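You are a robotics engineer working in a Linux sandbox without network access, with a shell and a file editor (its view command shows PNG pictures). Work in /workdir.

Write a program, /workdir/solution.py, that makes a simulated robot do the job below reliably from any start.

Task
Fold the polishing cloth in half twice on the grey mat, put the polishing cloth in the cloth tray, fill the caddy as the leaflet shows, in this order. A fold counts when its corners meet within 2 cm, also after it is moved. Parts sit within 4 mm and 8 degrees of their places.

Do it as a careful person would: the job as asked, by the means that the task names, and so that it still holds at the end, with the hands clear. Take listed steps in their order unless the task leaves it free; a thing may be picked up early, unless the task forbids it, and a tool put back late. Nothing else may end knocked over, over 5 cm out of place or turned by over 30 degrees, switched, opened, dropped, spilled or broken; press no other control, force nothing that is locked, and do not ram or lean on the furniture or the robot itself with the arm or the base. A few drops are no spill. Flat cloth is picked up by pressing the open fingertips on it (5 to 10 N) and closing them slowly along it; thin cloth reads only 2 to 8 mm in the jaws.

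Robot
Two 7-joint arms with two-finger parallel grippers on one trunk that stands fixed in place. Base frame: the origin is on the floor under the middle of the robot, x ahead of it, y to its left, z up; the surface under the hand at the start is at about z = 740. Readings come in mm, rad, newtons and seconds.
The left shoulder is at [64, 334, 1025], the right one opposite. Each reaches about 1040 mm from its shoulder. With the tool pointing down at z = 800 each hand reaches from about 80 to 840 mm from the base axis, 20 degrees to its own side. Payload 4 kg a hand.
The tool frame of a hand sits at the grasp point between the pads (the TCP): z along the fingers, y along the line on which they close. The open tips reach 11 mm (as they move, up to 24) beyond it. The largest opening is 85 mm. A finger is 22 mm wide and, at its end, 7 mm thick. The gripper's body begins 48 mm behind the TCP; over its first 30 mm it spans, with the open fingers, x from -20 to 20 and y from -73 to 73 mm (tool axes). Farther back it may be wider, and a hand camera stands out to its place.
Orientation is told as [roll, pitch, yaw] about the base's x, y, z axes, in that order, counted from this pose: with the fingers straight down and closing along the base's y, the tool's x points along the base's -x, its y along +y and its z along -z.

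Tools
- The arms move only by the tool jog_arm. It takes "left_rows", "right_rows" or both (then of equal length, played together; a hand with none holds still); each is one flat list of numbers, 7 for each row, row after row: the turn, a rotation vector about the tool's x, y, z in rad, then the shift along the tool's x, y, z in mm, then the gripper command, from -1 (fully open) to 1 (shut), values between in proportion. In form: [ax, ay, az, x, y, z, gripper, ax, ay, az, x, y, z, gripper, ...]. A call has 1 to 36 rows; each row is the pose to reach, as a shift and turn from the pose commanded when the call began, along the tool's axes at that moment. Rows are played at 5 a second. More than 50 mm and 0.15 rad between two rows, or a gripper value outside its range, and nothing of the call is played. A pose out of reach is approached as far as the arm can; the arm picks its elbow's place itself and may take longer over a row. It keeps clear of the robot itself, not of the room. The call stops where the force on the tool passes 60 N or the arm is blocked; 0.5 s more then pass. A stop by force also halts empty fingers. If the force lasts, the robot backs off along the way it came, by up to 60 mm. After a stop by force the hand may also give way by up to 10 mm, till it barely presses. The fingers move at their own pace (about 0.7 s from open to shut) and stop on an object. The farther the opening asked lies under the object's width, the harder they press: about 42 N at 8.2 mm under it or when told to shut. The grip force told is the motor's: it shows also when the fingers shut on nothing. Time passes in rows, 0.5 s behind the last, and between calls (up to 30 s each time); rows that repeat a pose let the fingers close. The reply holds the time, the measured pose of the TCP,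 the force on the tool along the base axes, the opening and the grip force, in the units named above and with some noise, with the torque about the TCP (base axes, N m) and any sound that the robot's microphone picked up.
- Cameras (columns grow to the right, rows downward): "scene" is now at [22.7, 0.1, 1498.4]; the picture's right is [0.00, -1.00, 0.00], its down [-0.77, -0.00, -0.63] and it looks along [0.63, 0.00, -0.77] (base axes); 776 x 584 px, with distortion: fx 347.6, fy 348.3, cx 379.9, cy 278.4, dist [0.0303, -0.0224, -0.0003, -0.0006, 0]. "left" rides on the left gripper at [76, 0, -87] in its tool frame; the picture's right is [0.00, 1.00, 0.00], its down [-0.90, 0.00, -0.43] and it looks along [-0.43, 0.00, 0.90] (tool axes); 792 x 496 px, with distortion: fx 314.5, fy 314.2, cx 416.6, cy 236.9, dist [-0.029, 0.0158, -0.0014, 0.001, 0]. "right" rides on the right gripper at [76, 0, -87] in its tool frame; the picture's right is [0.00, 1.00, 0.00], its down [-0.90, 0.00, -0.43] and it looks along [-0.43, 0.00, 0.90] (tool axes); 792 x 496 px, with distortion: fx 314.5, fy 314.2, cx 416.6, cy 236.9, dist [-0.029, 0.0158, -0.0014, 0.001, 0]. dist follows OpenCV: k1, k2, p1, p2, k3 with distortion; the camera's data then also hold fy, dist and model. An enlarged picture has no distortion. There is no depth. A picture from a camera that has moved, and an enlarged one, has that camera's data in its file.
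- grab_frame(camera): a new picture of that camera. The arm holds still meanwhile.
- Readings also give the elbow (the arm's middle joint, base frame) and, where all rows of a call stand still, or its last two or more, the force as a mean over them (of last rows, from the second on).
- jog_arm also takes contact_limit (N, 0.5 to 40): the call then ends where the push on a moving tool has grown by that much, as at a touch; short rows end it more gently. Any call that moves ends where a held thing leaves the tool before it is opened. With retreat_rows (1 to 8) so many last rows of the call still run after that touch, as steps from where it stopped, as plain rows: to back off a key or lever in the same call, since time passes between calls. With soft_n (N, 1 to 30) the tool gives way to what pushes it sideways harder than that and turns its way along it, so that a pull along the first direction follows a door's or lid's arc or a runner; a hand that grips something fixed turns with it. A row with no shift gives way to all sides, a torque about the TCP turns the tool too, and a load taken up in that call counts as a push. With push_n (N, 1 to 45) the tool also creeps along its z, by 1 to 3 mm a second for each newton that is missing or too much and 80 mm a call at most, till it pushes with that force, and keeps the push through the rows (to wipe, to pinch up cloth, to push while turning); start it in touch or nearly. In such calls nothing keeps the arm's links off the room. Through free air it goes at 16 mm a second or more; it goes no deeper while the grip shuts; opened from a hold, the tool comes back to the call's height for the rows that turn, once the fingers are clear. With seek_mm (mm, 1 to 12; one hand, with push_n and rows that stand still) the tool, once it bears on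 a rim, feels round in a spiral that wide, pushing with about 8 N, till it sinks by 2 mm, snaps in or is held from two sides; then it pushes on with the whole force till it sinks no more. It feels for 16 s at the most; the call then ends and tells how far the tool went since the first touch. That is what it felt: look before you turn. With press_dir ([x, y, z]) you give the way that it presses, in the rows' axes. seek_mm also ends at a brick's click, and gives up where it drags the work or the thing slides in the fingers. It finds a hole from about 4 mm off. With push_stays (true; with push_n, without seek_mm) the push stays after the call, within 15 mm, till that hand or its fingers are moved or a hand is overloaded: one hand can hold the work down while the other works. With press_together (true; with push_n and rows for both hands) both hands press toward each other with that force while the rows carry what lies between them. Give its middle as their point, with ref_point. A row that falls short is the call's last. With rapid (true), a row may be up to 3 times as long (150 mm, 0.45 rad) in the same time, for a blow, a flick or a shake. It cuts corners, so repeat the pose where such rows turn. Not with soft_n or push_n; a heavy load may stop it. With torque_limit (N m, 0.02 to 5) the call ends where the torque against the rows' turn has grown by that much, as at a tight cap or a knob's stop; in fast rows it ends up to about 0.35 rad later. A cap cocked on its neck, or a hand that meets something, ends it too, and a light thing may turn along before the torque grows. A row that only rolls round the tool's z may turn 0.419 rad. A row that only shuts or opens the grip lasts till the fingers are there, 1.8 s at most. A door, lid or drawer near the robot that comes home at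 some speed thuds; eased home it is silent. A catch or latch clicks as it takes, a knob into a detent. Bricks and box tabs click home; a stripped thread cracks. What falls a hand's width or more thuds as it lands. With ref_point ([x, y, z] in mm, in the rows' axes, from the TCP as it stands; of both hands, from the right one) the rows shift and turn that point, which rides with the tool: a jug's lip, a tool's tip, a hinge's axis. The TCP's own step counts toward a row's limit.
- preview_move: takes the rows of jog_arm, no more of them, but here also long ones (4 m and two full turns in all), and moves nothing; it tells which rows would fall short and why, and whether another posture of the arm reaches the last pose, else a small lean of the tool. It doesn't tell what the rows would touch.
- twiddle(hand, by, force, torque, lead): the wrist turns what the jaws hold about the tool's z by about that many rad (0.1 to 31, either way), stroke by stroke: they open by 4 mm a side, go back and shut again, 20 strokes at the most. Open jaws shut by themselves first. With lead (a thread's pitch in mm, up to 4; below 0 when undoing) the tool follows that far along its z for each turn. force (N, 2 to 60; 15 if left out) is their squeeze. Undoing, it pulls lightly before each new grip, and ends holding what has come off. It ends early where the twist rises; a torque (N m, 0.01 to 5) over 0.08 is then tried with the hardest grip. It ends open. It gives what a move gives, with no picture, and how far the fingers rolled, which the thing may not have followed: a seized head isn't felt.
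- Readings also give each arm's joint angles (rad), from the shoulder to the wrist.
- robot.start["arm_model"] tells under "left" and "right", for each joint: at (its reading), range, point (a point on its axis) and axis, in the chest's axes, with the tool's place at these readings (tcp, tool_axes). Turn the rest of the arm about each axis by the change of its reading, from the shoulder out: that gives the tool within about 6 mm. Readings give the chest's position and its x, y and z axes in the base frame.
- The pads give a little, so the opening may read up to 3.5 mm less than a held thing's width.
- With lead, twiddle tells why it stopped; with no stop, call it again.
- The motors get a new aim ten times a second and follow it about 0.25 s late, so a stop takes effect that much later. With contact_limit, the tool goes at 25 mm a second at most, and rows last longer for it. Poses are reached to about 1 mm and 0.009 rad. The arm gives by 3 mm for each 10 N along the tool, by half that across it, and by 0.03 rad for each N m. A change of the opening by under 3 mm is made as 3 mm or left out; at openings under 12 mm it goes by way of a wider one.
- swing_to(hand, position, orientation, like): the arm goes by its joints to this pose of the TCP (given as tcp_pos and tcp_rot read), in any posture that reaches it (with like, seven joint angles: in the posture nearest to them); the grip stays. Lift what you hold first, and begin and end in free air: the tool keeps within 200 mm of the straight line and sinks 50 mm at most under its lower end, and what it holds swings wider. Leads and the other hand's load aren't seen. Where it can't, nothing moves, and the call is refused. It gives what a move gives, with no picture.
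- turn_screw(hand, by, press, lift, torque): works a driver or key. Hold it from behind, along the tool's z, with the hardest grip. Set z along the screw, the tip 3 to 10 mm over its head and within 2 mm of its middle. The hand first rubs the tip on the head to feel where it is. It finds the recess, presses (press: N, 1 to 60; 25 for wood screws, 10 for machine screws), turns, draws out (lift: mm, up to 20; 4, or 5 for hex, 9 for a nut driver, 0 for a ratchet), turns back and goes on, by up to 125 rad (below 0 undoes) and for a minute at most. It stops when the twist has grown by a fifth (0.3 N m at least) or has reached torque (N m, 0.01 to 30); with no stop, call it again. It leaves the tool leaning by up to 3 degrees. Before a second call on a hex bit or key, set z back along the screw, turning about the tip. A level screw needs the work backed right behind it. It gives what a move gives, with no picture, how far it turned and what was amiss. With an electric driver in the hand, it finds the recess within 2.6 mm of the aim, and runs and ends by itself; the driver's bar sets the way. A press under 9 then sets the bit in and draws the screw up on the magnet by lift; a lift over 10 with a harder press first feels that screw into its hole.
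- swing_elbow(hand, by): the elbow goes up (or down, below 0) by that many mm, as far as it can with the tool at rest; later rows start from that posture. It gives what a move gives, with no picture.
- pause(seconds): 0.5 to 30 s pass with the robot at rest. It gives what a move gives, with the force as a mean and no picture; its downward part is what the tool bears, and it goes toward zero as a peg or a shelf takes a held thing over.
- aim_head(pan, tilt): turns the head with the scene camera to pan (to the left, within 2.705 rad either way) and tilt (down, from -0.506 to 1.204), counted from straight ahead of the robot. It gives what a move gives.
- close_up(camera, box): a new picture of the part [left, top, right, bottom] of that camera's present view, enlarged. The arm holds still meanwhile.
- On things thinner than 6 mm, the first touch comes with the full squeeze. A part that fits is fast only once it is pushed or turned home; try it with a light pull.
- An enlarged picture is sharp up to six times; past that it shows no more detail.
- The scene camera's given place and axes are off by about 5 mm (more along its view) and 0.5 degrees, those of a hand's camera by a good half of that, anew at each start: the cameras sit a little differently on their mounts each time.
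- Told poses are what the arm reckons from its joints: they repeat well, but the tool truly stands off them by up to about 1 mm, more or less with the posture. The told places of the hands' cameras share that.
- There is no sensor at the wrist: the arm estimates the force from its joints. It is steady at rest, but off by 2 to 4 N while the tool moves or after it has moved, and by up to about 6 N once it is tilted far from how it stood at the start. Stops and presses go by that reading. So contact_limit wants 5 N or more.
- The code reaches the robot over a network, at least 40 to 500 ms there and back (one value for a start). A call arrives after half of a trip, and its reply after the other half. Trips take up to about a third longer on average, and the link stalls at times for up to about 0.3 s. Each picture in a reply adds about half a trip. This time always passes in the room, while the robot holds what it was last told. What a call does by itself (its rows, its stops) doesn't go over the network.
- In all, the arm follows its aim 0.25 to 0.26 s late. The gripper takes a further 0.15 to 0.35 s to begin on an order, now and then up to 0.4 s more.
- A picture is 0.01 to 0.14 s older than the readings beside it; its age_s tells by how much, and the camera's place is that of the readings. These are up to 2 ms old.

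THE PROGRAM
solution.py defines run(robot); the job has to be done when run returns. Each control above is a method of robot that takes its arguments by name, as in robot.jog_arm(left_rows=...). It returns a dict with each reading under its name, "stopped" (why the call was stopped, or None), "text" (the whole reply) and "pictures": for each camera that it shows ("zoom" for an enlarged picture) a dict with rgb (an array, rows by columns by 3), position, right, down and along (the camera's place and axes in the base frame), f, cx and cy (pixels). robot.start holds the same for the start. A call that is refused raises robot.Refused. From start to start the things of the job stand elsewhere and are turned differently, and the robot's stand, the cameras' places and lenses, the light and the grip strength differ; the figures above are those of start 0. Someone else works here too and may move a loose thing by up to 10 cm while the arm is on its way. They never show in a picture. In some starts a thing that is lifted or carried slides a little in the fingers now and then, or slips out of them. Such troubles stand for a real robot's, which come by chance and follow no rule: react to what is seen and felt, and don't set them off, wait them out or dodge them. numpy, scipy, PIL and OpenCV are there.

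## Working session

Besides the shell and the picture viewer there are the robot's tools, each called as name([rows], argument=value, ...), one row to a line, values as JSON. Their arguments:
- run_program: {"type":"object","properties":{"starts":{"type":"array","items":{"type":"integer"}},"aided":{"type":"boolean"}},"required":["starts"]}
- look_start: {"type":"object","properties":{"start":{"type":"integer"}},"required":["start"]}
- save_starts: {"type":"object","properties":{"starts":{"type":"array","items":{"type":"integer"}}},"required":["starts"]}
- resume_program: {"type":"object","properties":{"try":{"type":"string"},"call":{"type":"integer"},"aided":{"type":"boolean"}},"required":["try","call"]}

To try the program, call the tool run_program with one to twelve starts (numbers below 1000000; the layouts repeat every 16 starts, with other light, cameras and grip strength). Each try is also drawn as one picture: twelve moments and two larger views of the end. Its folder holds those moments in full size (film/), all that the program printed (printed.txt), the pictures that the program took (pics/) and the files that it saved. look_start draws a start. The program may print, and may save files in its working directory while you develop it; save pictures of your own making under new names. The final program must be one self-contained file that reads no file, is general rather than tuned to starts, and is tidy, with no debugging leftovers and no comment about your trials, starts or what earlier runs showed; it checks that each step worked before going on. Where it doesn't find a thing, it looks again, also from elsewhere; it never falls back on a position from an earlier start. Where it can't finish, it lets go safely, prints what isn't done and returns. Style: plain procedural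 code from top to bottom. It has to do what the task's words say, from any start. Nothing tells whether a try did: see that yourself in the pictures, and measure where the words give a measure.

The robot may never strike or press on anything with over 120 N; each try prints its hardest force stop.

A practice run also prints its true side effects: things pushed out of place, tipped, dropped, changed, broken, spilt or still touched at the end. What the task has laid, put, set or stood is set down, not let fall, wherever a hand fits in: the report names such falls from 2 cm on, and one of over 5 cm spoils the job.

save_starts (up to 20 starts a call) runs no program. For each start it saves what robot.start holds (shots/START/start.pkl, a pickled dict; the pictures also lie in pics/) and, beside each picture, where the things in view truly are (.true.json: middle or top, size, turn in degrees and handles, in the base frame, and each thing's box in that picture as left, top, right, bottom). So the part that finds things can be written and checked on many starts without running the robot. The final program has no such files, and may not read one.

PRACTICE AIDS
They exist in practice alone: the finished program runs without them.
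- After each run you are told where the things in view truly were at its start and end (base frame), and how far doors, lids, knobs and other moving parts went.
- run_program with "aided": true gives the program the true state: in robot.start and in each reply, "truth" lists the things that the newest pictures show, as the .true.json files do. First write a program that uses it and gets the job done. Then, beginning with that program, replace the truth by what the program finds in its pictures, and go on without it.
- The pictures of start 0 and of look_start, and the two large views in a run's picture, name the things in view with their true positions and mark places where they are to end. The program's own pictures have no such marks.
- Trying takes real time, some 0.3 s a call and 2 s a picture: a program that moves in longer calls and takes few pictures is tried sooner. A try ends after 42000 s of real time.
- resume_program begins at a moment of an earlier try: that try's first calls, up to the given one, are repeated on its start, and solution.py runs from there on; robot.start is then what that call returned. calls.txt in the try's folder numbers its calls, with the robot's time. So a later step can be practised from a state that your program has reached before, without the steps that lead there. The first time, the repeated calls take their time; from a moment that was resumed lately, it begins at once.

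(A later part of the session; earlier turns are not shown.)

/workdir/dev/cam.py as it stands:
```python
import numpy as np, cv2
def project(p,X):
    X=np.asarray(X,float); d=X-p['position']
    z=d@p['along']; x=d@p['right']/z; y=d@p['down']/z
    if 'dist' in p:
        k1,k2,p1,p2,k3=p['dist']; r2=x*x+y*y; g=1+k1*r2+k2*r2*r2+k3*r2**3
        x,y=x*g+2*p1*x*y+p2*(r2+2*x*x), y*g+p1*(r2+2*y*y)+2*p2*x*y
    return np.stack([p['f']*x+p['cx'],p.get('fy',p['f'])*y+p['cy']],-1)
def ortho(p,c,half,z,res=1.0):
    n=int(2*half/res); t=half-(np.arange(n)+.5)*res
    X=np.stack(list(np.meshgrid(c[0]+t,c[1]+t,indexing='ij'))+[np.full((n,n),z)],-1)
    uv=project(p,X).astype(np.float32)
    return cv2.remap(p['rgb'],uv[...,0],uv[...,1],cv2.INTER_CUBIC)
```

```bash
cd /workdir; cat src/c_camera.py; cat src/d_things.py; cat src/z_dev.py; cat dev/h1.py
```

```text
# ---------------------------------------------------------------- cameras

def view_of(picture):
    return {"place": np.array(picture["position"], float), "f": picture["f"], "rgb": picture["rgb"],
            "axes": np.array([picture["right"], picture["down"], picture["along"]], float),
            "centre": vec(picture["cx"], picture["cy"])}


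def project(view, points):
    d = (points - view["place"]) @ view["axes"].T
    return view["centre"] + view["f"] * d[..., :2] / np.maximum(d[..., 2:], 10)


def unproject(view, pixels, z):
    """Where the rays through these pixels meet the level z."""
    d = (np.asarray(pixels, float) - view["centre"]) / view["f"]
    rays = d @ view["axes"][:2] + view["axes"][2]
    return view["place"] + rays * (z - view["place"][2]) / np.minimum(rays[..., 2:], -1e-3)


def sample(view, image, points):
    pixels = project(view, points).astype(np.float32)
    return cv2.remap(image, pixels[..., 0], pixels[..., 1], cv2.INTER_LINEAR, borderMode=cv2.BORDER_REPLICATE)


def grid(xs, ys, z):
    return np.stack(np.broadcast_arrays(xs[:, None], ys[None, :], z), axis=-1)


def corrected(view, fix):
    """The view with its camera shifted and turned (in its own axes) to where it truly sits."""
    return dict(view, place=view["place"] + fix[:3] @ view["axes"],
                axes=Rotation.from_rotvec(fix[3:]).as_matrix() @ view["axes"])


def look(camera, centre, radius):
    """An enlarged picture of the ball round centre, with its colours balanced on what is grey."""
    whole = state["cameras"][camera]
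    if camera != "scene":
        p, R = pose(camera)
        whole = dict(whole, place=p + R @ whole["place"], axes=whole["axes"] @ R.T)
    size = vec(*whole["rgb"].shape[1::-1])
    reach = radius * whole["f"] / max((centre - whole["place"]) @ whole["axes"][2], 1)
    half = size / 2 * np.clip(2 * reach / size[1], 1 / 6, 1)
    middle = np.clip(project(whole, centre), half, size - half)
    box = [int(v) for v in (*(middle - half), *(middle + half))]
    picture = state["robot"].close_up(camera=camera, box=box)["pictures"]["zoom"]
    return develop(corrected(view_of(picture), state["fix"][camera]))


def develop(view):
    rgb = cv2.GaussianBlur(view["rgb"].astype(np.float32) + 4, (0, 0), 0.8)
    few = rgb[::6, ::6].reshape(-1, 3)
    grey = few[(few.min(axis=1) > 0.72 * few.max(axis=1)) & (few.min(axis=1) > 70)]
    rgb /= np.median(grey, axis=0) if len(grey) > 50 else 150
    hue, saturation, value = cv2.split(cv2.cvtColor(rgb, cv2.COLOR_RGB2HSV))
    return dict(view, hue=hue, saturation=saturation, value=value, tone=np.log(rgb.min(axis=2)))


def evidence(view, colour):
    """For each pixel, from -1 to 1, whether it has that colour; 0 where it is too dark to tell."""
    hue, spread, saturation = COLOURS[colour]
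    near = (spread - np.abs((view["hue"] - hue + 180) % 360 - 180)) / 5
    sure = np.clip((view["value"] - 0.25) / 0.15, 0, 1)
    return np.clip(np.minimum(near, (view["saturation"] - saturation) / 0.1), -1, 1) * sure


def blobs(mask, bridge=1):
    """The pixels (column, row) of each patch of a mask, the largest first."""
    joined = cv2.dilate(mask.astype(np.uint8), np.ones((bridge, bridge), np.uint8))
    _, labels, stats, _ = cv2.connectedComponentsWithStats(joined)
    found = [np.argwhere((labels == k) & mask)[:, ::-1] for k in 1 + np.argsort(-stats[1:, 4])[:10]]
    return sorted((pixels for pixels in found if len(pixels) > 25), key=len, reverse=True)


def best_fit(score, guess, steps):
    """The numbers near guess that give the highest score, and that score."""
    guess, steps = np.array(guess, float), np.array(steps, float)
    for size in (1.0, -0.3):
        start = np.vstack([np.zeros(len(guess)), size * np.eye(len(guess))])
        fit = minimize(lambda q: -score(guess + q * steps), start[0], method="Nelder-Mead",
                       options={"initial_simplex": start, "xatol": 0.02, "fatol": 1e9, "maxfev": 250})
        guess = guess + fit.x * steps
    return guess, -fit.fun


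def contrast(view, image, points, outward, reach):
    """From -1 to 1, how much darker the picture is just outside these edge points than inside."""
    steps = (reach * 0.45 ** np.arange(4))[:, None, None] * outward
    drop = sample(view, image, points - steps) - sample(view, image, points + steps)
    return float(np.mean(np.tanh(drop / 0.25)))


def calibrate_hand_camera(hand):
    """Find where the camera truly sits from the edges of the open fingers against the mat."""
    p, R = pose(hand)
    state["fix"][hand] = np.zeros(6)
    view = look(hand, p + 4 * R[:, 2], 36)
    edges = [((x, side * OPEN / 2, 11), (0, 0, -1)) for side in (1, -1) for x in np.linspace(-6, 6, 12)]
    edges += [((-11, side * OPEN / 2, z), (1, 0, 0)) for side in (1, -1) for z in np.linspace(-12, 5, 12)]
    points, inward = np.swapaxes(edges, 0, 1) @ R.T
    image, shifts = np.log(view["value"]), [np.zeros(3), 6 * Z, -6 * Z, 4 * Y, -4 * Y]
    for reach in (14, 3):
        def score(shift):
            return contrast(corrected(view, vec(*shift, 0, 0, 0)), image, p + points, inward, reach) - (norm(shift) / 60) ** 2
        shift, quality = max((best_fit(score, shift, [reach / 5] * 3) for shift in shifts), key=lambda fit: fit[1])
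        shifts = [shift]
    note('handcal', hand, shift, quality) #dbg
    state["fix"][hand] = vec(*shift, 0, 0, 0)
    return quality > 0.4


# ---------------------------------------------------------------- finding the things

def axes_along(axis):
    """A rotation whose z lies along axis."""
    x = unit(np.cross(axis, Y if abs(axis[1]) < 0.8 else Z))
    return np.column_stack([x, np.cross(axis, x), axis])


def rings(profile):
    turn = np.linspace(0, 2 * np.pi, 20, endpoint=False)
    return np.vstack([np.column_stack([r * np.cos(turn), r * np.sin(turn), h + 0 * turn]) for h, r in profile])


def rounded(half_x, half_y, radius, z):
    turn = np.concatenate([np.linspace(k, k + 1, 4) for k in range(4)]) * np.pi / 2
    signs = np.repeat([(1, 1), (-1, 1), (-1, -1), (1, -1)], 4, axis=0)
    flat = signs * vec(half_x - radius, half_y - radius) + radius * np.column_stack([np.cos(turn), np.sin(turn)])
    return np.column_stack([flat, np.full(16, z)])


def matcher(view, colour, pieces, pixels, margin, area=np.inf, floor=0.0):
    """A score from 0 to 1 for how well a model, put at a place and turned, covers a patch of its colour.

    The model is a row of convex pieces along its z, each coloured, black, white or of no sure shade.
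    """
    low = np.maximum(pixels.min(axis=0) - margin, 0).astype(int)
    high = (pixels.max(axis=0) + margin).astype(int)
    window = np.s_[low[1]:high[1], low[0]:high[0]]
    own, value = evidence(view, colour)[window], view["value"][window]
    dark = np.clip((0.65 - value) / 0.15, -1, 1) * (own < 0.3)
    white = np.clip((value - 1.1) / 0.15, -1, 1) * (own < 0)
    shades = ("background", "colour", "black", "white", "unsure")
    gains = np.stack([0 * own, own, 0.4 * dark, 0.2 * white, 0.4 * np.maximum(own, 0)]).astype(np.float32)
    shrink = min(1.0, 200 / max(own.shape))
    gains = np.stack([cv2.resize(gain, None, fx=shrink, fy=shrink, interpolation=cv2.INTER_AREA) for gain in gains])
    total = np.clip(np.maximum(gains[1], 0).sum(), floor * shrink ** 2, area * shrink ** 2) + 1

    def score(place, R):
        canvas = np.zeros(gains.shape[1:], np.uint8)
        facing = (view["place"] - place) @ R[:, 2] > 50
        for shade, points in pieces if facing else pieces[::-1]:
            outline = (project(view, place + points @ R.T) - low + 0.5) * shrink - 0.5
            hull = cv2.convexHull(np.clip(outline * 16, -3e4, 3e4).astype(np.int32))
            cv2.fillConvexPoly(canvas, hull, shades.index(shade), shift=4)
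        return float(np.take_along_axis(gains, canvas[None], 0).sum() / total)
    return score


def part_matcher(view, name, pixels, scale, **limits):
    pieces = [(shade, rings(profile)) for shade, profile in PARTS[name]["shape"]]
    score = matcher(view, PARTS[name]["colour"], pieces, pixels, 45 * scale, **limits)
    return lambda foot, axis: score(foot, axes_along(axis))


def lying(name, x, y, angle):
    """The foot and axis of a part that lies on its side with its grip at x, y."""
    part = PARTS[name]
    axis = unit(heading(angle) + part["slope"] * Z)
    return vec(x, y, TABLE + part["width"] / 2) - part["middle"] * axis, axis


def on_mat(p, margin=0.0):
    """Whether a place is on the mat and not behind the leaflet."""
    eye, (left, right) = state["cameras"]["scene"]["place"], state["leaflet"]
    hidden = all(np.cross(unit(level(b - a)), p - a)[2] > -max(margin, 0) for a, b in ((left, right), (eye, right), (left, eye)))
    return not hidden and p[0] > state["front"] + margin and state["wall"] + margin < p[1] < state["wall"] + MAT[1]


def over_caddy(p, margin):
    middle, angle = state["caddy"]
    return np.all(np.abs((level(p) - level(middle)) @ spin(Z, angle))[:2] < vec(*CADDY[:2]) / 2 + margin)


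def find_part(view, name):
    """The part's foot and axis, standing or lying, or None if the view doesn't show it."""
    part, best = PARTS[name], (0.35, None)
    middle = unproject(view, np.array(view["rgb"].shape[1::-1]) / 2, TABLE + 40)
    bridge = int(30 * view["f"] / norm(middle - view["place"])) if part["label"] else 3
    for pixels in blobs(evidence(view, part["colour"]) > 0.3, bridge):
        centre = (pixels.min(axis=0) + pixels.max(axis=0)) / 2
        upright_at, flat_at = (unproject(view, centre, TABLE + z) for z in (part["middle"], part["width"] / 2))
        scale = view["f"] / ((upright_at - view["place"]) @ view["axes"][2])
        if not (on_mat(upright_at, -25) and 0.15 < len(pixels) / scale ** 2 / (part["width"] * 2 * part["middle"]) < 1.8):
            continue
        score = part_matcher(view, name, pixels, scale, area=1.1 * len(pixels))
        fits = []
        for z in (TABLE, TABLE + CADDY[2]) if over_caddy(upright_at, 35) else (TABLE,):
            q, quality = best_fit(lambda q: score(level(q, z), Z), unproject(view, centre, z + part["middle"])[:2], (5, 5))
            if z == TABLE or over_caddy(q, 0):
                fits.append((quality + 0.03, (level(q, z), Z)))
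        angle = max(np.arange(24) * np.pi / 12, key=lambda angle: score(*lying(name, *flat_at[:2], angle)))
        for flip in (0, np.pi):
            q, quality = best_fit(lambda q: score(*lying(name, *q)), (*flat_at[:2], angle + flip), (4, 4, 0.1))
            fits.append((quality, lying(name, *q)))
        note('part', name, upright_at, *[fit[0] for fit in fits]) #dbg
        best = max([best] + fits, key=lambda fit: fit[0])
    return best[1]


def search(view, points, outward, z, depths, angles):
    """The place, within these depths of the mat, and the turn at which a bright shape's edges show best."""
    xs, ys = state["front"] + np.arange(-100, 700, 4), state["wall"] + np.arange(-100, 1000, 4)
    cells = grid(xs, ys, z)
    slopes = np.gradient(cv2.GaussianBlur(sample(view, view["tone"], cells), (0, 0), 0.7))
    pixels = project(view, cells)
    shown = np.all((pixels > 0) & (pixels < view["rgb"].shape[1::-1]), axis=-1)
    spectra = rfft2(shown * np.array(slopes) / (np.hypot(*slopes) + 0.04))
    allowed = (cells[..., 0] > state["front"] + depths[0]) & (cells[..., 0] < state["front"] + depths[1])
    guesses = []
    for angle in angles:
        turn, stencil = spin(Z, angle).T, np.zeros((2, len(xs), len(ys)), np.float32)
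        rows, columns, _ = np.round(points @ turn / 4).astype(int).T
        stencil[:, rows, columns] = -(outward @ turn).T[:2]
        response = allowed * irfft2(np.sum(spectra * rfft2(stencil).conj(), axis=0), stencil.shape[1:])
        guesses.append((response.max(), cells.reshape(-1, 3)[response.argmax()], angle))
    return max(guesses, key=lambda guess: guess[0])[1:]


def caddy_edges():
    """Points on the edges of the caddy's top, and the ways off the top from them."""
    edges = [(vec(x, s * CADDY[1] / 2, 0), s * Y) for s in (1, -1) for x in np.linspace(-92, 92, 32)]
    edges += [(vec(s * CADDY[0] / 2, y, 0), s * X) for s in (1, -1) for y in np.linspace(-20, 20, 10)]
    for part in PARTS.values():
        centre, diameter = part["hole"]
        edges += [(centre * X + heading(a) * diameter / 2, -heading(a)) for a in np.arange(24) * np.pi / 12]
    return np.swapaxes(edges, 0, 1)


def fit_caddy(view, middle, angle):
    """Match the caddy's edges near a guess. Returns its place and how well they match."""
    points, outward = caddy_edges()

    def score(q, reach):
        turn = spin(Z, q[2]).T
        return contrast(view, view["tone"], level(q, TABLE + CADDY[2]) + points @ turn, outward @ turn, reach)

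    q = (*middle[:2], angle)
    for reach in (7, 2):
        q, quality = best_fit(lambda q: score(q, reach), q, (reach / 3, reach / 3, reach / 200))
    note('caddy', q, quality) #dbg
    return (level(q, TABLE + CADDY[2]), q[2]), quality


def find_caddy(view):
    """The middle of the caddy's top and the bearing of its largest hole, or None."""
    if "caddy" in state:
        place, quality = fit_caddy(view, *state["caddy"])
        if quality > 0.42:
            return place
    place, quality = fit_caddy(view, *search(view, *caddy_edges(), TABLE + CADDY[2], (0, 520), np.arange(90) * np.pi / 45))
    return place if quality > 0.25 and on_mat(place[0]) else None


def find_tray(view):
    """The middle of the blue tray on the mat and its turn, or None."""
    pieces = [("colour", np.vstack([rounded(TRAY[0] / 2, TRAY[0] / 2, 10, z) for z in (0, TRAY[1])]))]
    for pixels in blobs(evidence(view, "blue") > 0.3, 5)[:3]:
        (x, y), sides, _ = cv2.minAreaRect(unproject(view, pixels, TABLE + TRAY[1] / 2)[:, :2].astype(np.float32))
        if all(0.85 < side / TRAY[0] < 1.25 for side in sides):
            score = matcher(view, "blue", pieces, pixels, 20)
            q, quality = best_fit(lambda q: score(vec(*q[:2], TABLE), spin(Z, q[2])), (x, y, 0), (4, 4, 0.03))
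            note('tray', q, quality) #dbg
            return vec(*q[:2], TABLE), q[2]
    return None


def find_bounds(view, tray):
    """Note the table's front edge, the wall on the right and the foot of the leaflet."""
    def edge(places, saturation):
        return places[np.argmax(np.median(np.gradient(saturation, axis=0), axis=1))]

    xs = tray[0] - np.arange(TRAY[0] / 2 + 15, 350)
    state["front"] = front = edge(xs, sample(view, view["saturation"], grid(xs, tray[1] - np.arange(0, 600, 5), TABLE)))
    xs, ys = front + np.r_[10:80:4, 380:650:8], tray[1] + np.arange(0, 250)
    state["wall"] = edge(ys, sample(view, view["saturation"], grid(xs, ys, TABLE)).T) - MAT[1]
    foot = np.linspace(-0.5, 0.5, 90)[:, None] * LEAFLET * Y
    middle, angle = search(view, foot, np.tile(-X, (90, 1)), TABLE, (330, 620), np.arange(-0.4, 0.41, 0.015))
    state["leaflet"] = middle + spin(Z, angle) @ foot[-1], middle + spin(Z, angle) @ foot[0]


# ---- dev only
import os, re, sys, pickle, time, traceback
say = print
LOG = []
def note(*a):
    def f(x):
        if isinstance(x, np.ndarray): return str(np.round(x, 2 if x.size and abs(x).max() < 7 else 0).tolist()).replace('.0,', ',').replace('.0]', ']').replace(' ', '')
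        if isinstance(x, (float, np.floating)): return f'{x:.2f}'
        return str(x)
    with open('out.txt', 'a') as o: o.write(' '.join(f(x) for x in a) + '\n')
def variant():
    m = re.search(r'start(\d+)', os.getcwd()); return int(m.group(1)) // 16 if m else None
TRUTH = {}
def true_corners(): return np.array(TRUTH['polishing cloth']['own_corners'])
class Spy:
    def __init__(s, robot):
        s.r = robot; s.start = robot.start; s.Refused = robot.Refused; s.n = 0; s.t0 = time.time(); s.clock = 0
        for t in robot.start.get('truth', []): TRUTH[t['name']] = t
    def __getattr__(s, name):
        def call(**kw):
            who = '<'.join(f.name for f in traceback.extract_stack()[::-1][1:5] if f.name not in ('move', 'look', 'run', '<module>', '<listcomp>'))
            try: r = getattr(s.r, name)(**kw)
            except s.Refused as e: note('REFUSED', name, who, e); raise
            s.n += 1; s.clock = r.get('clock', s.clock)
            for t in r.get('truth') or []: TRUTH[t['name']] = t
            e = dict(n=s.n, name=name, who=who, kw=kw, r={k: v for k, v in r.items() if k != 'pictures'}, aim=dict(state.get('aim', {})))
            for k, p in (r.get('pictures') or {}).items():
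                e['pic'] = dict(p, rgb=cv2.imencode('.jpg', np.ascontiguousarray(p['rgb']), [1, 97, cv2.IMWRITE_JPEG_SAMPLING_FACTOR, cv2.IMWRITE_JPEG_SAMPLING_FACTOR_444])[1]); e['fix'] = dict(state.get('fix', {}))
            with open('log.pkl', 'ab') as o: pickle.dump(e, o)
            t = f'#{s.n} [{s.clock:.0f} {time.time()-s.t0:.0f}] {name[:5]} {who}'
            if 'left_tcp_pos' in r:
                for h in HANDS:
                    if h + '_rows' in kw or kw.get('hand') == h:
                        t += f" |{h[0]} {r[h+'_tcp_pos']} F{np.round(r[h+'_wrist_force']).astype(int).tolist()} w{r[h+'_gripper_width']} e{np.round(r[h+'_elbow']).astype(int).tolist()} j{np.min(JOINT_LIMIT-np.abs(r[h+'_joint angles'])):.2f}"
                ex = [l for l in r['text'].split('\n') if l and not l.startswith(('clock', 'left_', 'right_', 'chest', 'head', 'left joints', 'right joints', 'truth'))]
                t += ' ' + ' '.join(ex)[:260]
            else: t += ' ' + kw.get('camera', '')
            note(t.replace(', ', ','))
            return r
        return call
main_run = globals().get('run')
def run(robot):
    try: (globals().get('experiment') or main_run)(Spy(robot))
    except Exception:
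        note(traceback.format_exc()); say(traceback.format_exc()[-600:])
def snap(tag, c, r):
    look('scene', c, r)
    if TRUTH: note('K', tag, true_corners() - state['origin'], TRUTH['polishing cloth']['top_z'] - 740)


def corner_shots(tag):
    k = true_corners()
    look('scene', level(k.mean(0), 745), 60 + np.ptp(k[:, 1]) / 2)
    for h in HANDS:
        c = k[np.argmax(k @ (SIDE[h] * Y - X))]
        if norm(level(pose(h)[0] - c)) < 330: look(h, c + 20 * X, 55)
    k = true_corners(); note('K', tag, k - state['origin'], TRUTH['polishing cloth']['top_z'] - 740)
    return k
def whole_cloth(v):
    make_room(); note('origin', state['origin'], state['front'])
    spread(); corners = fold_once(); corner_shots('fold1')
    if v % 3:
        along = unit(corners['left'] - corners['right']); back = np.cross(along, Z)
        d = {h: unit(back - SIDE[h] * along) for h in HANDS}
        stroke({h: (corners[h] + (45, 18)[v % 3 - 1] * d[h], -(40, 3)[v % 3 - 1] * d[h]) for h in HANDS}, 2); step_aside(*HANDS); corner_shots('ironed')
    fold_again(14, 30 * (v % 2)); k = corner_shots('fold2')
def experiment(robot):
    st = int(re.search(r'start(\d+)', os.getcwd()).group(1)); v = st // 16
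    get_ready(robot)
    try:
        attempt(whole_cloth, v, tries=2)
        attempt(put_in_tray, (70, 200)[v // 2 % 2], tries=2); corner_shots('tray')
    except Failed as e: say('gave up cloth', e)
    attempt(return_caddy, tries=1)
    for name in PARTS:
        try: attempt(fill_hole, name, tries=2)
        except Failed as e: say('gave up', name, e)
    park('right'); look('scene', state['caddy'][0] + 40 * Z, 130)
```

```bash
cd /workdir; ls runs | tr '\n' ' '; ls dev; cat dev/e5.py | head -120; cat dev/fake.py
```

```text
002_start0 003_start0 004_start4 004_start5 005_start21 005_start37 005_start5 005_start53 005_start69 005_start85 006_start101 006_start117 006_start133 006_start149 006_start165 006_start181 006_start21 006_start37 006_start5 006_start53 006_start69 006_start85 007_start101 007_start117 007_start133 007_start149 007_start165 007_start181 007_start21 007_start37 007_start5 007_start53 007_start69 007_start85 008_start21 008_start37 008_start5 008_start53 008_start69 008_start85 009_start5 010_start5 011_start5 012_start7 013_start0 013_start11 013_start13 013_start4 013_start7 013_start8 014_start0 014_start11 014_start12 014_start4 014_start7 014_start8 015_start104 015_start113 015_start137 015_start146 015_start167 015_start189 015_start20 015_start46 015_start5 015_start59 015_start76 015_start80 build.sh
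cam.py
crop.py
ctx.sh
cz.py
cz2.py
dl.py
dmg.py
e1.py
e2.py
e3.py
e4.py
e5.py
e6.py
e7.py
e8.py
ed.py
fake.py
g1.py
g2.py
h1.py
kin.py
logs.py
maps.py
montage.py
p1.py
p2.py
q1.py
q2.py
q3.py
q4.py
q5.py
q6.py
q7.py
rows.py
showlog.py
truth.py
v1.py
x.sh
xbase.py
xh.py

def begin(robot):
    state.update(robot=robot, now=robot.start if 'left_tcp_pos' in robot.start else robot.pause(seconds=.5))
    state['aim']={h:pose(h) for h in HANDS}; state['gap']={h:OPEN for h in HANDS}; state['floor']={}
from_cam=lambda p,Xw:(lambda d:vec(p['cx']+p['f']*(d@p['right'])/(d@p['along']),p['cy']+p['f']*(d@p['down'])/(d@p['along'])))(Xw-np.array(p['position']))
def K(tag,c,half=190):
    p=state['robot'].start['pictures']['scene']; u=from_cam(p,np.array(c,float)); s=half*p['f']/norm(c-np.array(p['position']))
    state['robot'].close_up(camera='scene',box=[int(u[0]-s*1.33),int(u[1]-s),int(u[0]+s*1.33),int(u[1]+s)])
    k=true_corners(); note('K',tag,k,TRUTH['polishing cloth']['top_z']); return k
def hz(h): state['robot'].close_up(camera=h,box=[257,130,577,330])
def rolled(h,R):
    R0=state['aim'][h][1]; q7=joints(h)[6]*JOINT_SIGN[h][6]
    x=R0.T@R[:,0]; a=np.arctan2(x[1],x[0]); a=wrap(q7+a)-q7
    return R0@spin(Z,a/2)
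def sweep_rows(h,c,u,cam,a,tilt,press=1.5,n=None,extra=23):
    g=a+extra; side=np.cross(Z,u); R=pointed(upright(side*np.sign(side@cam)),u,tilt)
    P=lambda w,dz=0: tips_at(level(c,state['floor'][h]-press+dz+(w/2+7)*np.sin(tilt))-u*w/2,R,w)
    return [P(g,50),P(g,8),P(g)],[P(w) for w in np.linspace(g,0,(n or int(np.ceil(g/10)))+1)[1:]]
def do_grip(rows,pics=False):
    move({h:[((state['aim'][h][0]+r[0][0][0])/2+Z*20,rolled(h,r[0][0][1]),r[0][0][2])]+r[0] for h,r in rows.items()},hold=1)
    move({h:r[1] for h,r in rows.items()},hold=3)
    if pics:
        for h in rows: hz(h)
def let_go(outs,gap=20):
    move({h:(None,None,gap) for h in outs},hold=1)
    move({h:[(state['aim'][h][0]+o*12+Z*14,),(state['aim'][h][0]+o*25+Z*70,None,50)] for h,o in outs.items()},step=20)
def park(): move({'left':(vec(470,290,920),),'right':(vec(470,-290,920),)})
def experiment(robot):
    begin(robot); v=variant()%12
    a=(22,28)[v%2]; mode=(v//2)%3; lean=(.09,.45)[v//6]; slack=3
    tilt2=np.radians((2,5,3.5)[v%3]); a2=(25,32)[(v//3)%2]; press2=(1.5,2.5)[v//6]
    note('VAR a',a,'mode',mode,'lean',lean,'tilt2',np.degrees(tilt2),'a2',a2,'press2',press2)
    k=true_corners(); F=403; yc=0
    Rl,Rr=upright(X),upright(-Y)
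    move({'left':[(vec(440,150,1000),rolled('left',Rl)),(vec(450,170,880),Rl,50)],'right':[(vec(480,-250,1000),rolled('right',Rr)),(vec(450,-100,880),Rr,50)]})
    move({h:[(level(state['aim'][h][0],765),),(level(state['aim'][h][0],758.5),)] for h in HANDS},hold=2)
    state['floor']={h:pose(h)[0][2]-tip_length(50) for h in HANDS}; note(state['floor'])
    move({h:(level(state['aim'][h][0],860),) for h in HANDS})
    dl,dr=-Y,unit(vec(1,-.15,0))
    do_grip({'left':sweep_rows('left',k[3]+25*dl,dl,X,25,.06),'right':sweep_rows('right',k[2]+25*dr,dr,-Y,25,.06)})
    note('W',width('left'),width('right'))
    def R_of(h,yaw,inward,fwd):
        s=SIDE[h]; return pointed(pointed(upright(heading(s*(np.pi/2-yaw))),-s*Y,inward),X,fwd)
    def both(pts,w,**kw): move({h:[tips_at(vec(x,yc+SIDE[h]*(w+dw),z),R_of(h,*r)) for x,z,dw,r in pts] for h in HANDS},**kw)
    H=(0,.4,.15)
    both([(560,900,-40,(.4,.2,.1)),(480,1070,-10,H),(F+10,1070,0,H)],137,hold=1)
    K('hang0',vec(F,0,920),230)
    both([(F+10,1040,0,H),(F+150,910,0,H),(F+290,790,0,(0,.2,.3)),(F+330,755,0,(0,0,.3))],137,step=30)
    let_go({h:X for h in HANDS}); park()
    k=K('rough',vec(F+180,0,740),230)
    near=sorted(np.argsort(k[:,0])[:2],key=lambda i:-k[i,1]); il,ir=near
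    ml,mr=[[j for j in ((i+1)%4,(i-1)%4) if j not in near][0] for i in near]
    e=unit(level(k[il]-k[ir])); f=np.cross(e,Z); d={'left':unit(f-e),'right':unit(f+e)}
    do_grip({h:sweep_rows(h,k[i]+a*d[h],d[h],X,a,.05) for h,i in zip(HANDS,near)},True)
    note('W',width('left'),width('right'))
    o=a*.707; w=157.5-o-slack; H=[(.785,0,.15),(0,0,.15),(0,.6,.15)][mode]; M=[(.785,0,.15),(0.2,0,.15),(0.2,.3,.15)][mode]
    both([(F+130,830,-5,M),(F+150,1000,-5,H),(F+100,1075,0,H),(F+15,1075,0,H)],w,hold=1)
    K('hang',vec(F,0,920),230)
    both([(F+15,1042,0,H),(F+120,945,0,H),(F+265,820,0,M)],w,step=30)
    k=K('laid',vec(F+120,0,740),200)
    B={'left':k[ml],'right':k[mr]}; e=unit(level(k[ml]-k[mr])); f=np.cross(e,Z); mid=level(k[ml]+k[mr])/2
    ways={}
    for h in HANDS:
        s=SIDE[h]; dd=unit(f-s*e); Rend=pointed(upright(np.cross(Z,dd)*s),dd,lean); R0=state['aim'][h][1]
        rv=Rotation.from_matrix(Rend@R0.T).as_rotvec()
        ways[h]=[tips_at(mid+f*x+s*e*(w+slack*t)+Z*(740+z),Rotation.from_rotvec(rv*t).as_matrix()@R0) for x,z,t in ((190,105,.1),(140,110,.3),(80,80,.6),(o+15,35,.9),(o,6+7*np.sin(lean),1))]
    move(ways,step=30,hold=1)
    let_go({h:-unit(f-SIDE[h]*e) for h in HANDS}); park()
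    k=K('fold1',vec(F+110,0,740),170); say('E1',np.round(k[il]-k[ml]),np.round(k[ir]-k[mr])); note('E1',k[il]-k[ml],k[ir]-k[mr])
    # second fold, left to right
    e=unit(level(k[ml]-k[mr])); f=np.cross(e,Z); dd=unit(f-e); tip=level(k[il]+k[ml])/2; goal=level(k[ir]+k[mr])/2; o2=a2*.707
    do_grip({'right':sweep_rows('right',tip+a2*dd,dd,X,a2,tilt2,press2)},True)
    G=tips('right')+Z*4; Rn=state['aim']['right'][1]
    move({'right':tips_at(G,pointed(Rn,X,.35))})
    do_grip({'left':sweep_rows('left',tip+f*142-e*22,-e,X,22,.05)},True)
    note('W',width('left'),width('right')); Rf=state['aim']['left'][1]
    ways={h:[] for h in HANDS}; span=norm(goal-tip)
    for t,z in ((.1,35),(.3,90),(.5,115),(.7,88),(.88,35),(1,9)):
        Rr=pointed(spin(Z,-np.pi/2*t)@Rn,X,.35)
        ways['right'].append(tips_at(tip+f*o2-e*(o2+(span-2*o2)*t)+Z*(740+z),Rr))
        ways['left'].append(tips_at(tip+f*(142-3*np.sin(np.pi*t))-e*(22+(span-44)*t)+Z*(740+z),pointed(Rf,-e,-.1*t)))
    move({h:x[:2] for h,x in ways.items()},step=30)
    k=K('lift2',vec(F+110,0,740),170)
    move({h:x[2:] for h,x in ways.items()},step=30,hold=1)
    let_go({'left':-e,'right':-unit(f+e)}); park()
    k=K('fold2',vec(F+110,-70,740),130); sp=lambda k:round(max(norm(p-q) for p in k for q in k)); say('E2',sp(k)); note('E2',sp(k),k-k.mean(0))
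    if sp(k)>60: return
    dd=unit(f+e); tip=level(k.mean(0))
    do_grip({'right':sweep_rows('right',tip+a2*dd,dd,-Y,a2,tilt2,press2)},True)
    Rn=state['aim']['right'][1]; move({'right':tips_at(tips('right')+Z*4,pointed(Rn,Y,.2))})
    do_grip({'left':sweep_rows('left',tip+e*140+f*25,f,Y,25,tilt2,press2)},True)
    note('W',width('left'),width('right'))
    T=vec(618,300,744); w=(140-o2)/2-2; mid=(tips('left')+tips('right'))/2; Rs={'left':upright(Y),'right':pointed(upright(heading(-np.pi/4)),Y,.3)}
    def carry(pts,**kw): move({h:[tips_at(p+SIDE[h]*w*Y,Rs[h]) for p in pts] for h in HANDS},**kw)
    carry([mid+vec(40,0,50),mid+vec(90,0,185)],step=30,hold=1)
    K('lift3',vec(F+110,-70,800),170)
    carry([T+vec(85,9,185)],hold=1); carry([T+vec(85,9,140),T+vec(-60,9,12)],step=25,hold=1)
    let_go({'left':-X,'right':-unit(X+Y)}); move({'left':(vec(470,480,920),),'right':(vec(470,-100,920),)})
    k=K('tray',T,140); say('E3',sp(k)); note('E3',sp(k),k-k.mean(0))
exec(open('/workdir/dev/dl.py').read())
import pickle,traceback
np.set_printoptions(precision=2,suppress=True,linewidth=200)
S=pickle.load(open('/workdir/shots/5/start.pkl','rb'))
class Fake:
    class Refused(Exception): pass
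    def __init__(s,F,E):
        s.t=0; s.seen=set(); s.calls=0; s.stats={}; s.g=dict.fromkeys(HANDS,85.); s.raised=0
        state.clear(); state.update(robot=s,arms=S['arm_model'],now={'chest position':S['chest position']},front=F,wall=E-675,parts={},seated=set(),tried=[],pinching=set(),held=None,tray=vec(F+215,E+115,740),origin=vec(max(F+45,360),E-190,740),gap=dict(s.g))
        state['tray turn']=0.
        P={'left':vec(300,420,1000),'right':vec(215,-320,1000)}; s.q={h:posture(h,P[h],upright(X))[0] for h in HANDS}; s.aim={h:(P[h],upright(X)) for h in HANDS}
        for h in HANDS: s.ik(h,*s.aim[h],8)
        state['now']=s.reply(); state['aim']=dict(s.aim)
    def ik(s,h,p,R,n=3):
        for _ in range(n):
            at,T,pts,ax=arm_at(h,s.q[h]); J=np.hstack([np.cross(ax,at-pts)/1000,ax]).T
            s.q[h]=s.q[h]+np.linalg.lstsq(J,np.append((p-at)/1000,turn_between(T,R)),rcond=.01)[0]
        return norm(arm_at(h,s.q[h])[0]-p)
    def reply(s):
        r={'chest position':S['chest position'],'stopped':None,'text':''}
        for h in HANDS:
            p,R=s.aim[h]; r.update({h+'_tcp_pos':p,h+'_tcp_rot':Rotation.from_matrix(R@TOOL_DOWN).as_euler('xyz'),h+'_joint angles':s.q[h],h+'_gripper_width':max(s.g[h],4),h+'_wrist_force':np.zeros(3),h+'_elbow':arm_at(h,s.q[h])[2][3]})
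        return r
    def swing_elbow(s,hand,by):
        s.raised+=1; s.q[hand]=posture(hand,*s.aim[hand])[0]; s.ik(hand,*s.aim[hand],6); return s.reply()
    def jog_arm(s,**kw):
        who=[f.name for f in traceback.extract_stack()[::-1] if f.name not in('jog_arm','move','carry','carry_abreast')][0]
        R_={h:np.reshape(kw[h+'_rows'],(-1,7)) for h in HANDS if h+'_rows' in kw}; A=dict(s.aim); n=len(next(iter(R_.values())))
        s.calls+=1
        if kw.get('contact_limit')==5: n=6
        for i in range(n):
            st=s.stats.setdefault(who,dict(wall=999,lim=9,j4=9,j6=9,err=0,sep=999,dq=0,t=0)); st['t']+=.2; s.t+=.2; B={}
            for h in HANDS:
                if h in R_:
                    r=R_[h][i]; s.aim[h]=(A[h][0]+A[h][1]@r[3:6],A[h][1]@Rotation.from_rotvec(r[:3]).as_matrix()); s.g[h]=(1-r[6])*OPEN/2; q0=s.q[h].copy()
                    e=s.ik(h,*s.aim[h])
                    if e>1 or s.q[h][3]<0.12 or (JOINT_LIMIT-abs(s.q[h])).min()<0:
                        key=(who,h,s.calls)
                        if key not in s.seen: s.seen.add(key); print('   BAD',who,h,np.round(s.aim[h][0]-state['origin']),'z',s.aim[h][1][:,2],'x',s.aim[h][1][:,0],'q',s.q[h],'room',round(posture(h,*s.aim[h])[2],2),'e',round(e))
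                        s.q[h]=posture(h,*s.aim[h])[0]; s.q[h][3]=max(s.q[h][3],.3)
                    st['err']=max(st['err'],e); st['dq']=max(st['dq'],abs(s.q[h]-q0).max())
                q=s.q[h]; pts=arm_at(h,q)[2]; st['lim']=min(st['lim'],(JOINT_LIMIT-abs(q)).min()); st['j4']=min(st['j4'],q[3]); st['j6']=min(st['j6'],q[5])
                o=hand_spheres(s.g[h]); o[:,:3]=s.aim[h][0]+o[:,:3]@s.aim[h][1].T
                B[h]=np.vstack([o,np.column_stack([np.linspace(pts[5],pts[3],6),np.full(6,48)])])
                if h=='right': st['wall']=min(st['wall'],(B[h][:,1]-B[h][:,3]).min()-state['wall'])
            st['sep']=min(st['sep'],distance(B['left'],B['right']))
        s.t+=.9; r=s.reply()
        if kw.get('contact_limit')==5: r['stopped']='x'
        return r
def poly(*c):
    c=[spot(*p) for p in c]; return np.vstack([np.linspace(a,b,int(norm(b-a)),endpoint=False) for a,b in zip(c,c[1:]+c[:1])])
def note(*a): pass
def snap(*a): pass
def find_tray_again(): pass
Q=[]
def cloth_outline(c,r): return Q.pop(0) if len(Q)>1 else Q[0]
def report(all_):
    for w in all_[0][1]:
        print(w.ljust(12),' '.join(f"{k}={(max if k in('err','dq','t') else min)((a[1][w][k],a[0]) for a in all_)[0]:.2f}@{(max if k in('err','dq','t') else min)((a[1][w][k],a[0]) for a in all_)[1]}" for k in all_[0][1][w]))
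if __name__=='__main__':
    all_=[]
    for F,E in ((253,135),(303,185),(353,185),(353,135),(353,85),(403,185),(403,135),(453,85)):
        f=Fake(F,E); sq=poly((0,157),(300,157),(300,-157),(0,-157))
        Q[:]=[poly((60,20),(200,40),(230,-90),(90,-110)),poly((80,-70),(30,200),(130,200)),poly((10,60),(200,130),(200,-130)),sq]
        spread(); t1=f.t; fold_once(); Q[:]=[poly((0,157),(157,157),(157,-157),(0,-157))]; t2=f.t; fold_again()
        Q[:]=[poly((0,130),(157,130),(157,-27),(0,-27))]; t3=f.t; put_in_tray(); all_.append((f'{F}/{E}',f.stats)); print(F,E,f.raised,round(t1),round(t2),round(t3),round(f.t))
    report(all_)
```

```bash
cd /workdir; for s in 5 21 37 53 69 85 101 117 133 149 165 181; do echo "== $s"; f=$(ls runs/007_start$s/out.txt 2>/dev/null || find runs/007_start$s -name out.txt); grep -E '^(VAR|E1|E2|E3|W )' $f | cut -c1-170; done; cat dev/logs.py; cat dev/cz.py
```

```text
== 5
VAR a 22 mode 0 lean 0.09 tilt2 2.00 a2 25 press2 1.50
W 2.40 2.00
W 1.20 2.40
E1 [14,-8,7] [8,13,14]
W 2.40 4.10
E2 25 [[5,-1,-1],[-1,-3,1],[-7,-7,-7],[3,11,8]]
W 8.00 4.40
E3 72 [[40,1,8],[-8,-3,-8],[-23,32,-8],[-8,-29,6]]
== 21
VAR a 28 mode 0 lean 0.09 tilt2 5.00 a2 25 press2 1.50
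W 2.30 1.60
W 43.20 42.00
E1 [-253,81,-8] [-123,164,0]
W 36.00 0.00
E2 278 [[-105,40,-4],[18,-124,-4],[-83,83,0],[170,2,8]]
== 37
VAR a 22 mode 1 lean 0.09 tilt2 3.50 a2 25 press2 1.50
W 2.20 1.50
W 0.00 0.70
E1 [-288,34,4] [11,-66,-1]
W 35.90 1.90
E2 271 [[-70,45,3],[-55,-75,-1],[-68,-3,-5],[193,33,4]]
== 53
VAR a 28 mode 1 lean 0.09 tilt2 2.00 a2 32 press2 1.50
W 2.70 1.10
W 1.50 2.30
E1 [33,1,3] [18,4,10]
W 0.00 3.00
E2 39 [[11,-8,0],[-1,-11,-5],[-6,-1,-12],[-3,21,17]]
W 8.00 4.90
E3 58 [[25,-12,-14],[12,4,5],[-27,2,-20],[-10,7,28]]
== 69
VAR a 22 mode 2 lean 0.09 tilt2 5.00 a2 32 press2 1.50
W 2.30 1.60
W 0.00 2.00
E1 [-86,-98,-5] [-21,-61,-11]
W 18.40 3.60
E2 226 [[-22,4,0],[8,-108,-4],[-50,-8,-5],[64,111,9]]
== 85
VAR a 28 mode 2 lean 0.09 tilt2 3.50 a2 32 press2 1.50
W 2.40 1.10
W 1.90 2.70
E1 [7,-6,5] [9,7,8]
W 2.40 3.20
E2 38 [[-4,2,14],[-3,-5,-5],[-10,-9,-11],[17,13,3]]
W 4.90 4.90
E3 64 [[30,-9,-16],[-16,-6,7],[-24,9,13],[11,7,-3]]
== 101
VAR a 22 mode 0 lean 0.45 tilt2 2.00 a2 25 press2 2.50
W 2.00 1.60
W 2.00 2.30
E1 [12,-5,11] [8,8,16]
W 2.70 3.10
E2 41 [[0,-0,6],[6,-5,-6],[-17,-10,-8],[10,16,8]]
W 3.50 4.70
E3 129 [[-31,-15,16],[-28,5,-8],[-30,-13,4],[89,24,-12]]
== 117
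VAR a 28 mode 0 lean 0.45 tilt2 5.00 a2 25 press2 2.50
W 2.50 1.10
W 42.50 42.50
E1 [-255,46,-15] [-113,180,0]
W 36.00 0.00
E2 279 [[-104,42,-4],[10,-138,-4],[-80,72,-4],[174,26,11]]
== 133
VAR a 22 mode 1 lean 0.45 tilt2 3.50 a2 25 press2 2.50
W 2.50 1.40
W 37.10 37.40
E1 [-249,47,5] [-113,203,2]
W 36.00 0.00
E2 282 [[-105,61,-4],[8,-142,-6],[-76,64,8],[173,17,3]]
== 149
VAR a 28 mode 1 lean 0.45 tilt2 2.00 a2 32 press2 2.50
W 2.70 0.00
W 42.80 42.80
E1 [-255,51,-10] [-114,165,0]
W 35.90 0.00
E2 286 [[-106,50,-6],[8,-115,-6],[-79,58,0],[176,8,10]]
== 165
VAR a 22 mode 2 lean 0.45 tilt2 5.00 a2 32 press2 2.50
W 2.30 1.60
W 1.60 2.00
E1 [-112,-136,-8] [-11,-70,2]
W 36.00 3.20
E2 193 [[-19,-28,-1],[-36,-78,0],[-31,33,-7],[86,72,7]]
== 181
VAR a 28 mode 2 lean 0.45 tilt2 3.50 a2 32 press2 2.50
W 2.30 1.70
W 2.10 6.10
E1 [-17,-144,6] [-50,-100,-18]
W 35.90 5.20
E2 287 [[-56,-140,-7],[-2,29,-0],[49,126,15],[9,-16,-7]]
import glob,pickle,numpy as np,cv2,sys
sys.path.insert(0,'/workdir/dev')
from cam import project; from montage import montage
def load(run,st):
    d=glob.glob(f'/workdir/runs/{int(run):03d}_start{st}')+glob.glob(f'/workdir/runs/{int(run):03d}_start{st}_*'); L=[]
    with open(d[0]+'/log.pkl','rb') as f:
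        while True:
            try: L.append(pickle.load(f))
            except EOFError: break
    return L
def starts(run): return sorted(int(d.split('start')[1].split('_')[0]) for d in glob.glob(f'/workdir/runs/{int(run):03d}_start*'))
def pic(e): return dict(e['pic'],rgb=cv2.imdecode(e['pic']['rgb'],1))
def tr(e): return {t['name']:t for t in e['r'].get('truth') or []}
def draw(e,mark=True):
    p=pic(e); im=p['rgb'][...,::-1].copy(); T=tr(e)
    if mark and 'polishing cloth' in T:
        for k,u in enumerate(np.clip(project(p,T['polishing cloth']['own_corners']),-999,9999).astype(int)):
            cv2.circle(im,tuple(u.tolist()),4,(255,0,0),-1); cv2.putText(im,str(k),tuple(u.tolist()),0,.8,(0,0,255),2)
    return im
if __name__=='__main__':
    # logs.py RUN starts|all scale cols SEL   SEL: python list of picture indices, '#n,n' call numbers, or a regex on the caller
    import re
    run=sys.argv[1]; sts=starts(run) if sys.argv[2]=='all' else sys.argv[2].split(','); sel=sys.argv[5]; ims=[];lab=[]
    for st in sts:
        P=[e for e in load(run,st) if 'pic' in e]
        if sel[0]=='[': E=[P[i] if -len(P)<=i<len(P) else None for i in eval(sel)]
        elif sel[0]=='#': E=[e for e in P if e['n'] in eval(sel[1:]+',')]
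        else: E=[e for e in P if re.search(sel,e['who']+' '+e['kw'].get('camera',''))]
        for e in E:
            ims.append(draw(e) if e else np.zeros((9,9,3),np.uint8)); lab.append(f"{st} #{e['n']} {e['who'][:28]}" if e else '')
    montage(ims,int(sys.argv[4]),'/workdir/view/a.png',float(sys.argv[3]),lab); print(len(ims))
exec(open('/workdir/dev/dl.py').read())
# cz.py RUN start:calls ... -> top-down rectified crops of the cloth
def top(e,half=(190,200),res=1.0,mark=True,c=None):
    v=VV(e); k=np.array(tr(e)['polishing cloth']['own_corners']) if tr(e).get('polishing cloth') else None
    c=k.mean(0) if c is None else c
    cells=grid(c[0]+np.arange(half[0],-half[0],-res),c[1]+np.arange(half[1],-half[1],-res),742.)
    im=np.ascontiguousarray(sample(v,bgr(v),cells))
    if mark and k is not None:
        for i,p in enumerate(k):
            q=unproject(v,project(v,p),742.); u=(int((c[1]+half[1]-q[1])/res),int((c[0]+half[0]-q[0])/res))
            cv2.circle(im,u,2,(255,0,0),-1); cv2.putText(im,f'{i}:{p[2]-740:.0f}',(u[0]-14,u[1]+16),0,.42,(0,0,255),1)
    return im
if __name__=='__main__':
    ims=[];lab=[]
    for a in sys.argv[4:]:
        st,rx=a.split(':')
        for e in (pics(sys.argv[1],st,rx) if not rx[0].isdigit() else [e for e in load(sys.argv[1],st) if e['n'] in eval(rx+',')]):
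            ims.append(top(e,res=float(sys.argv[2]))); lab.append(f"{st} #{e['n']}")
    show(ims,int(sys.argv[3]),1,lab); print(len(ims))
```

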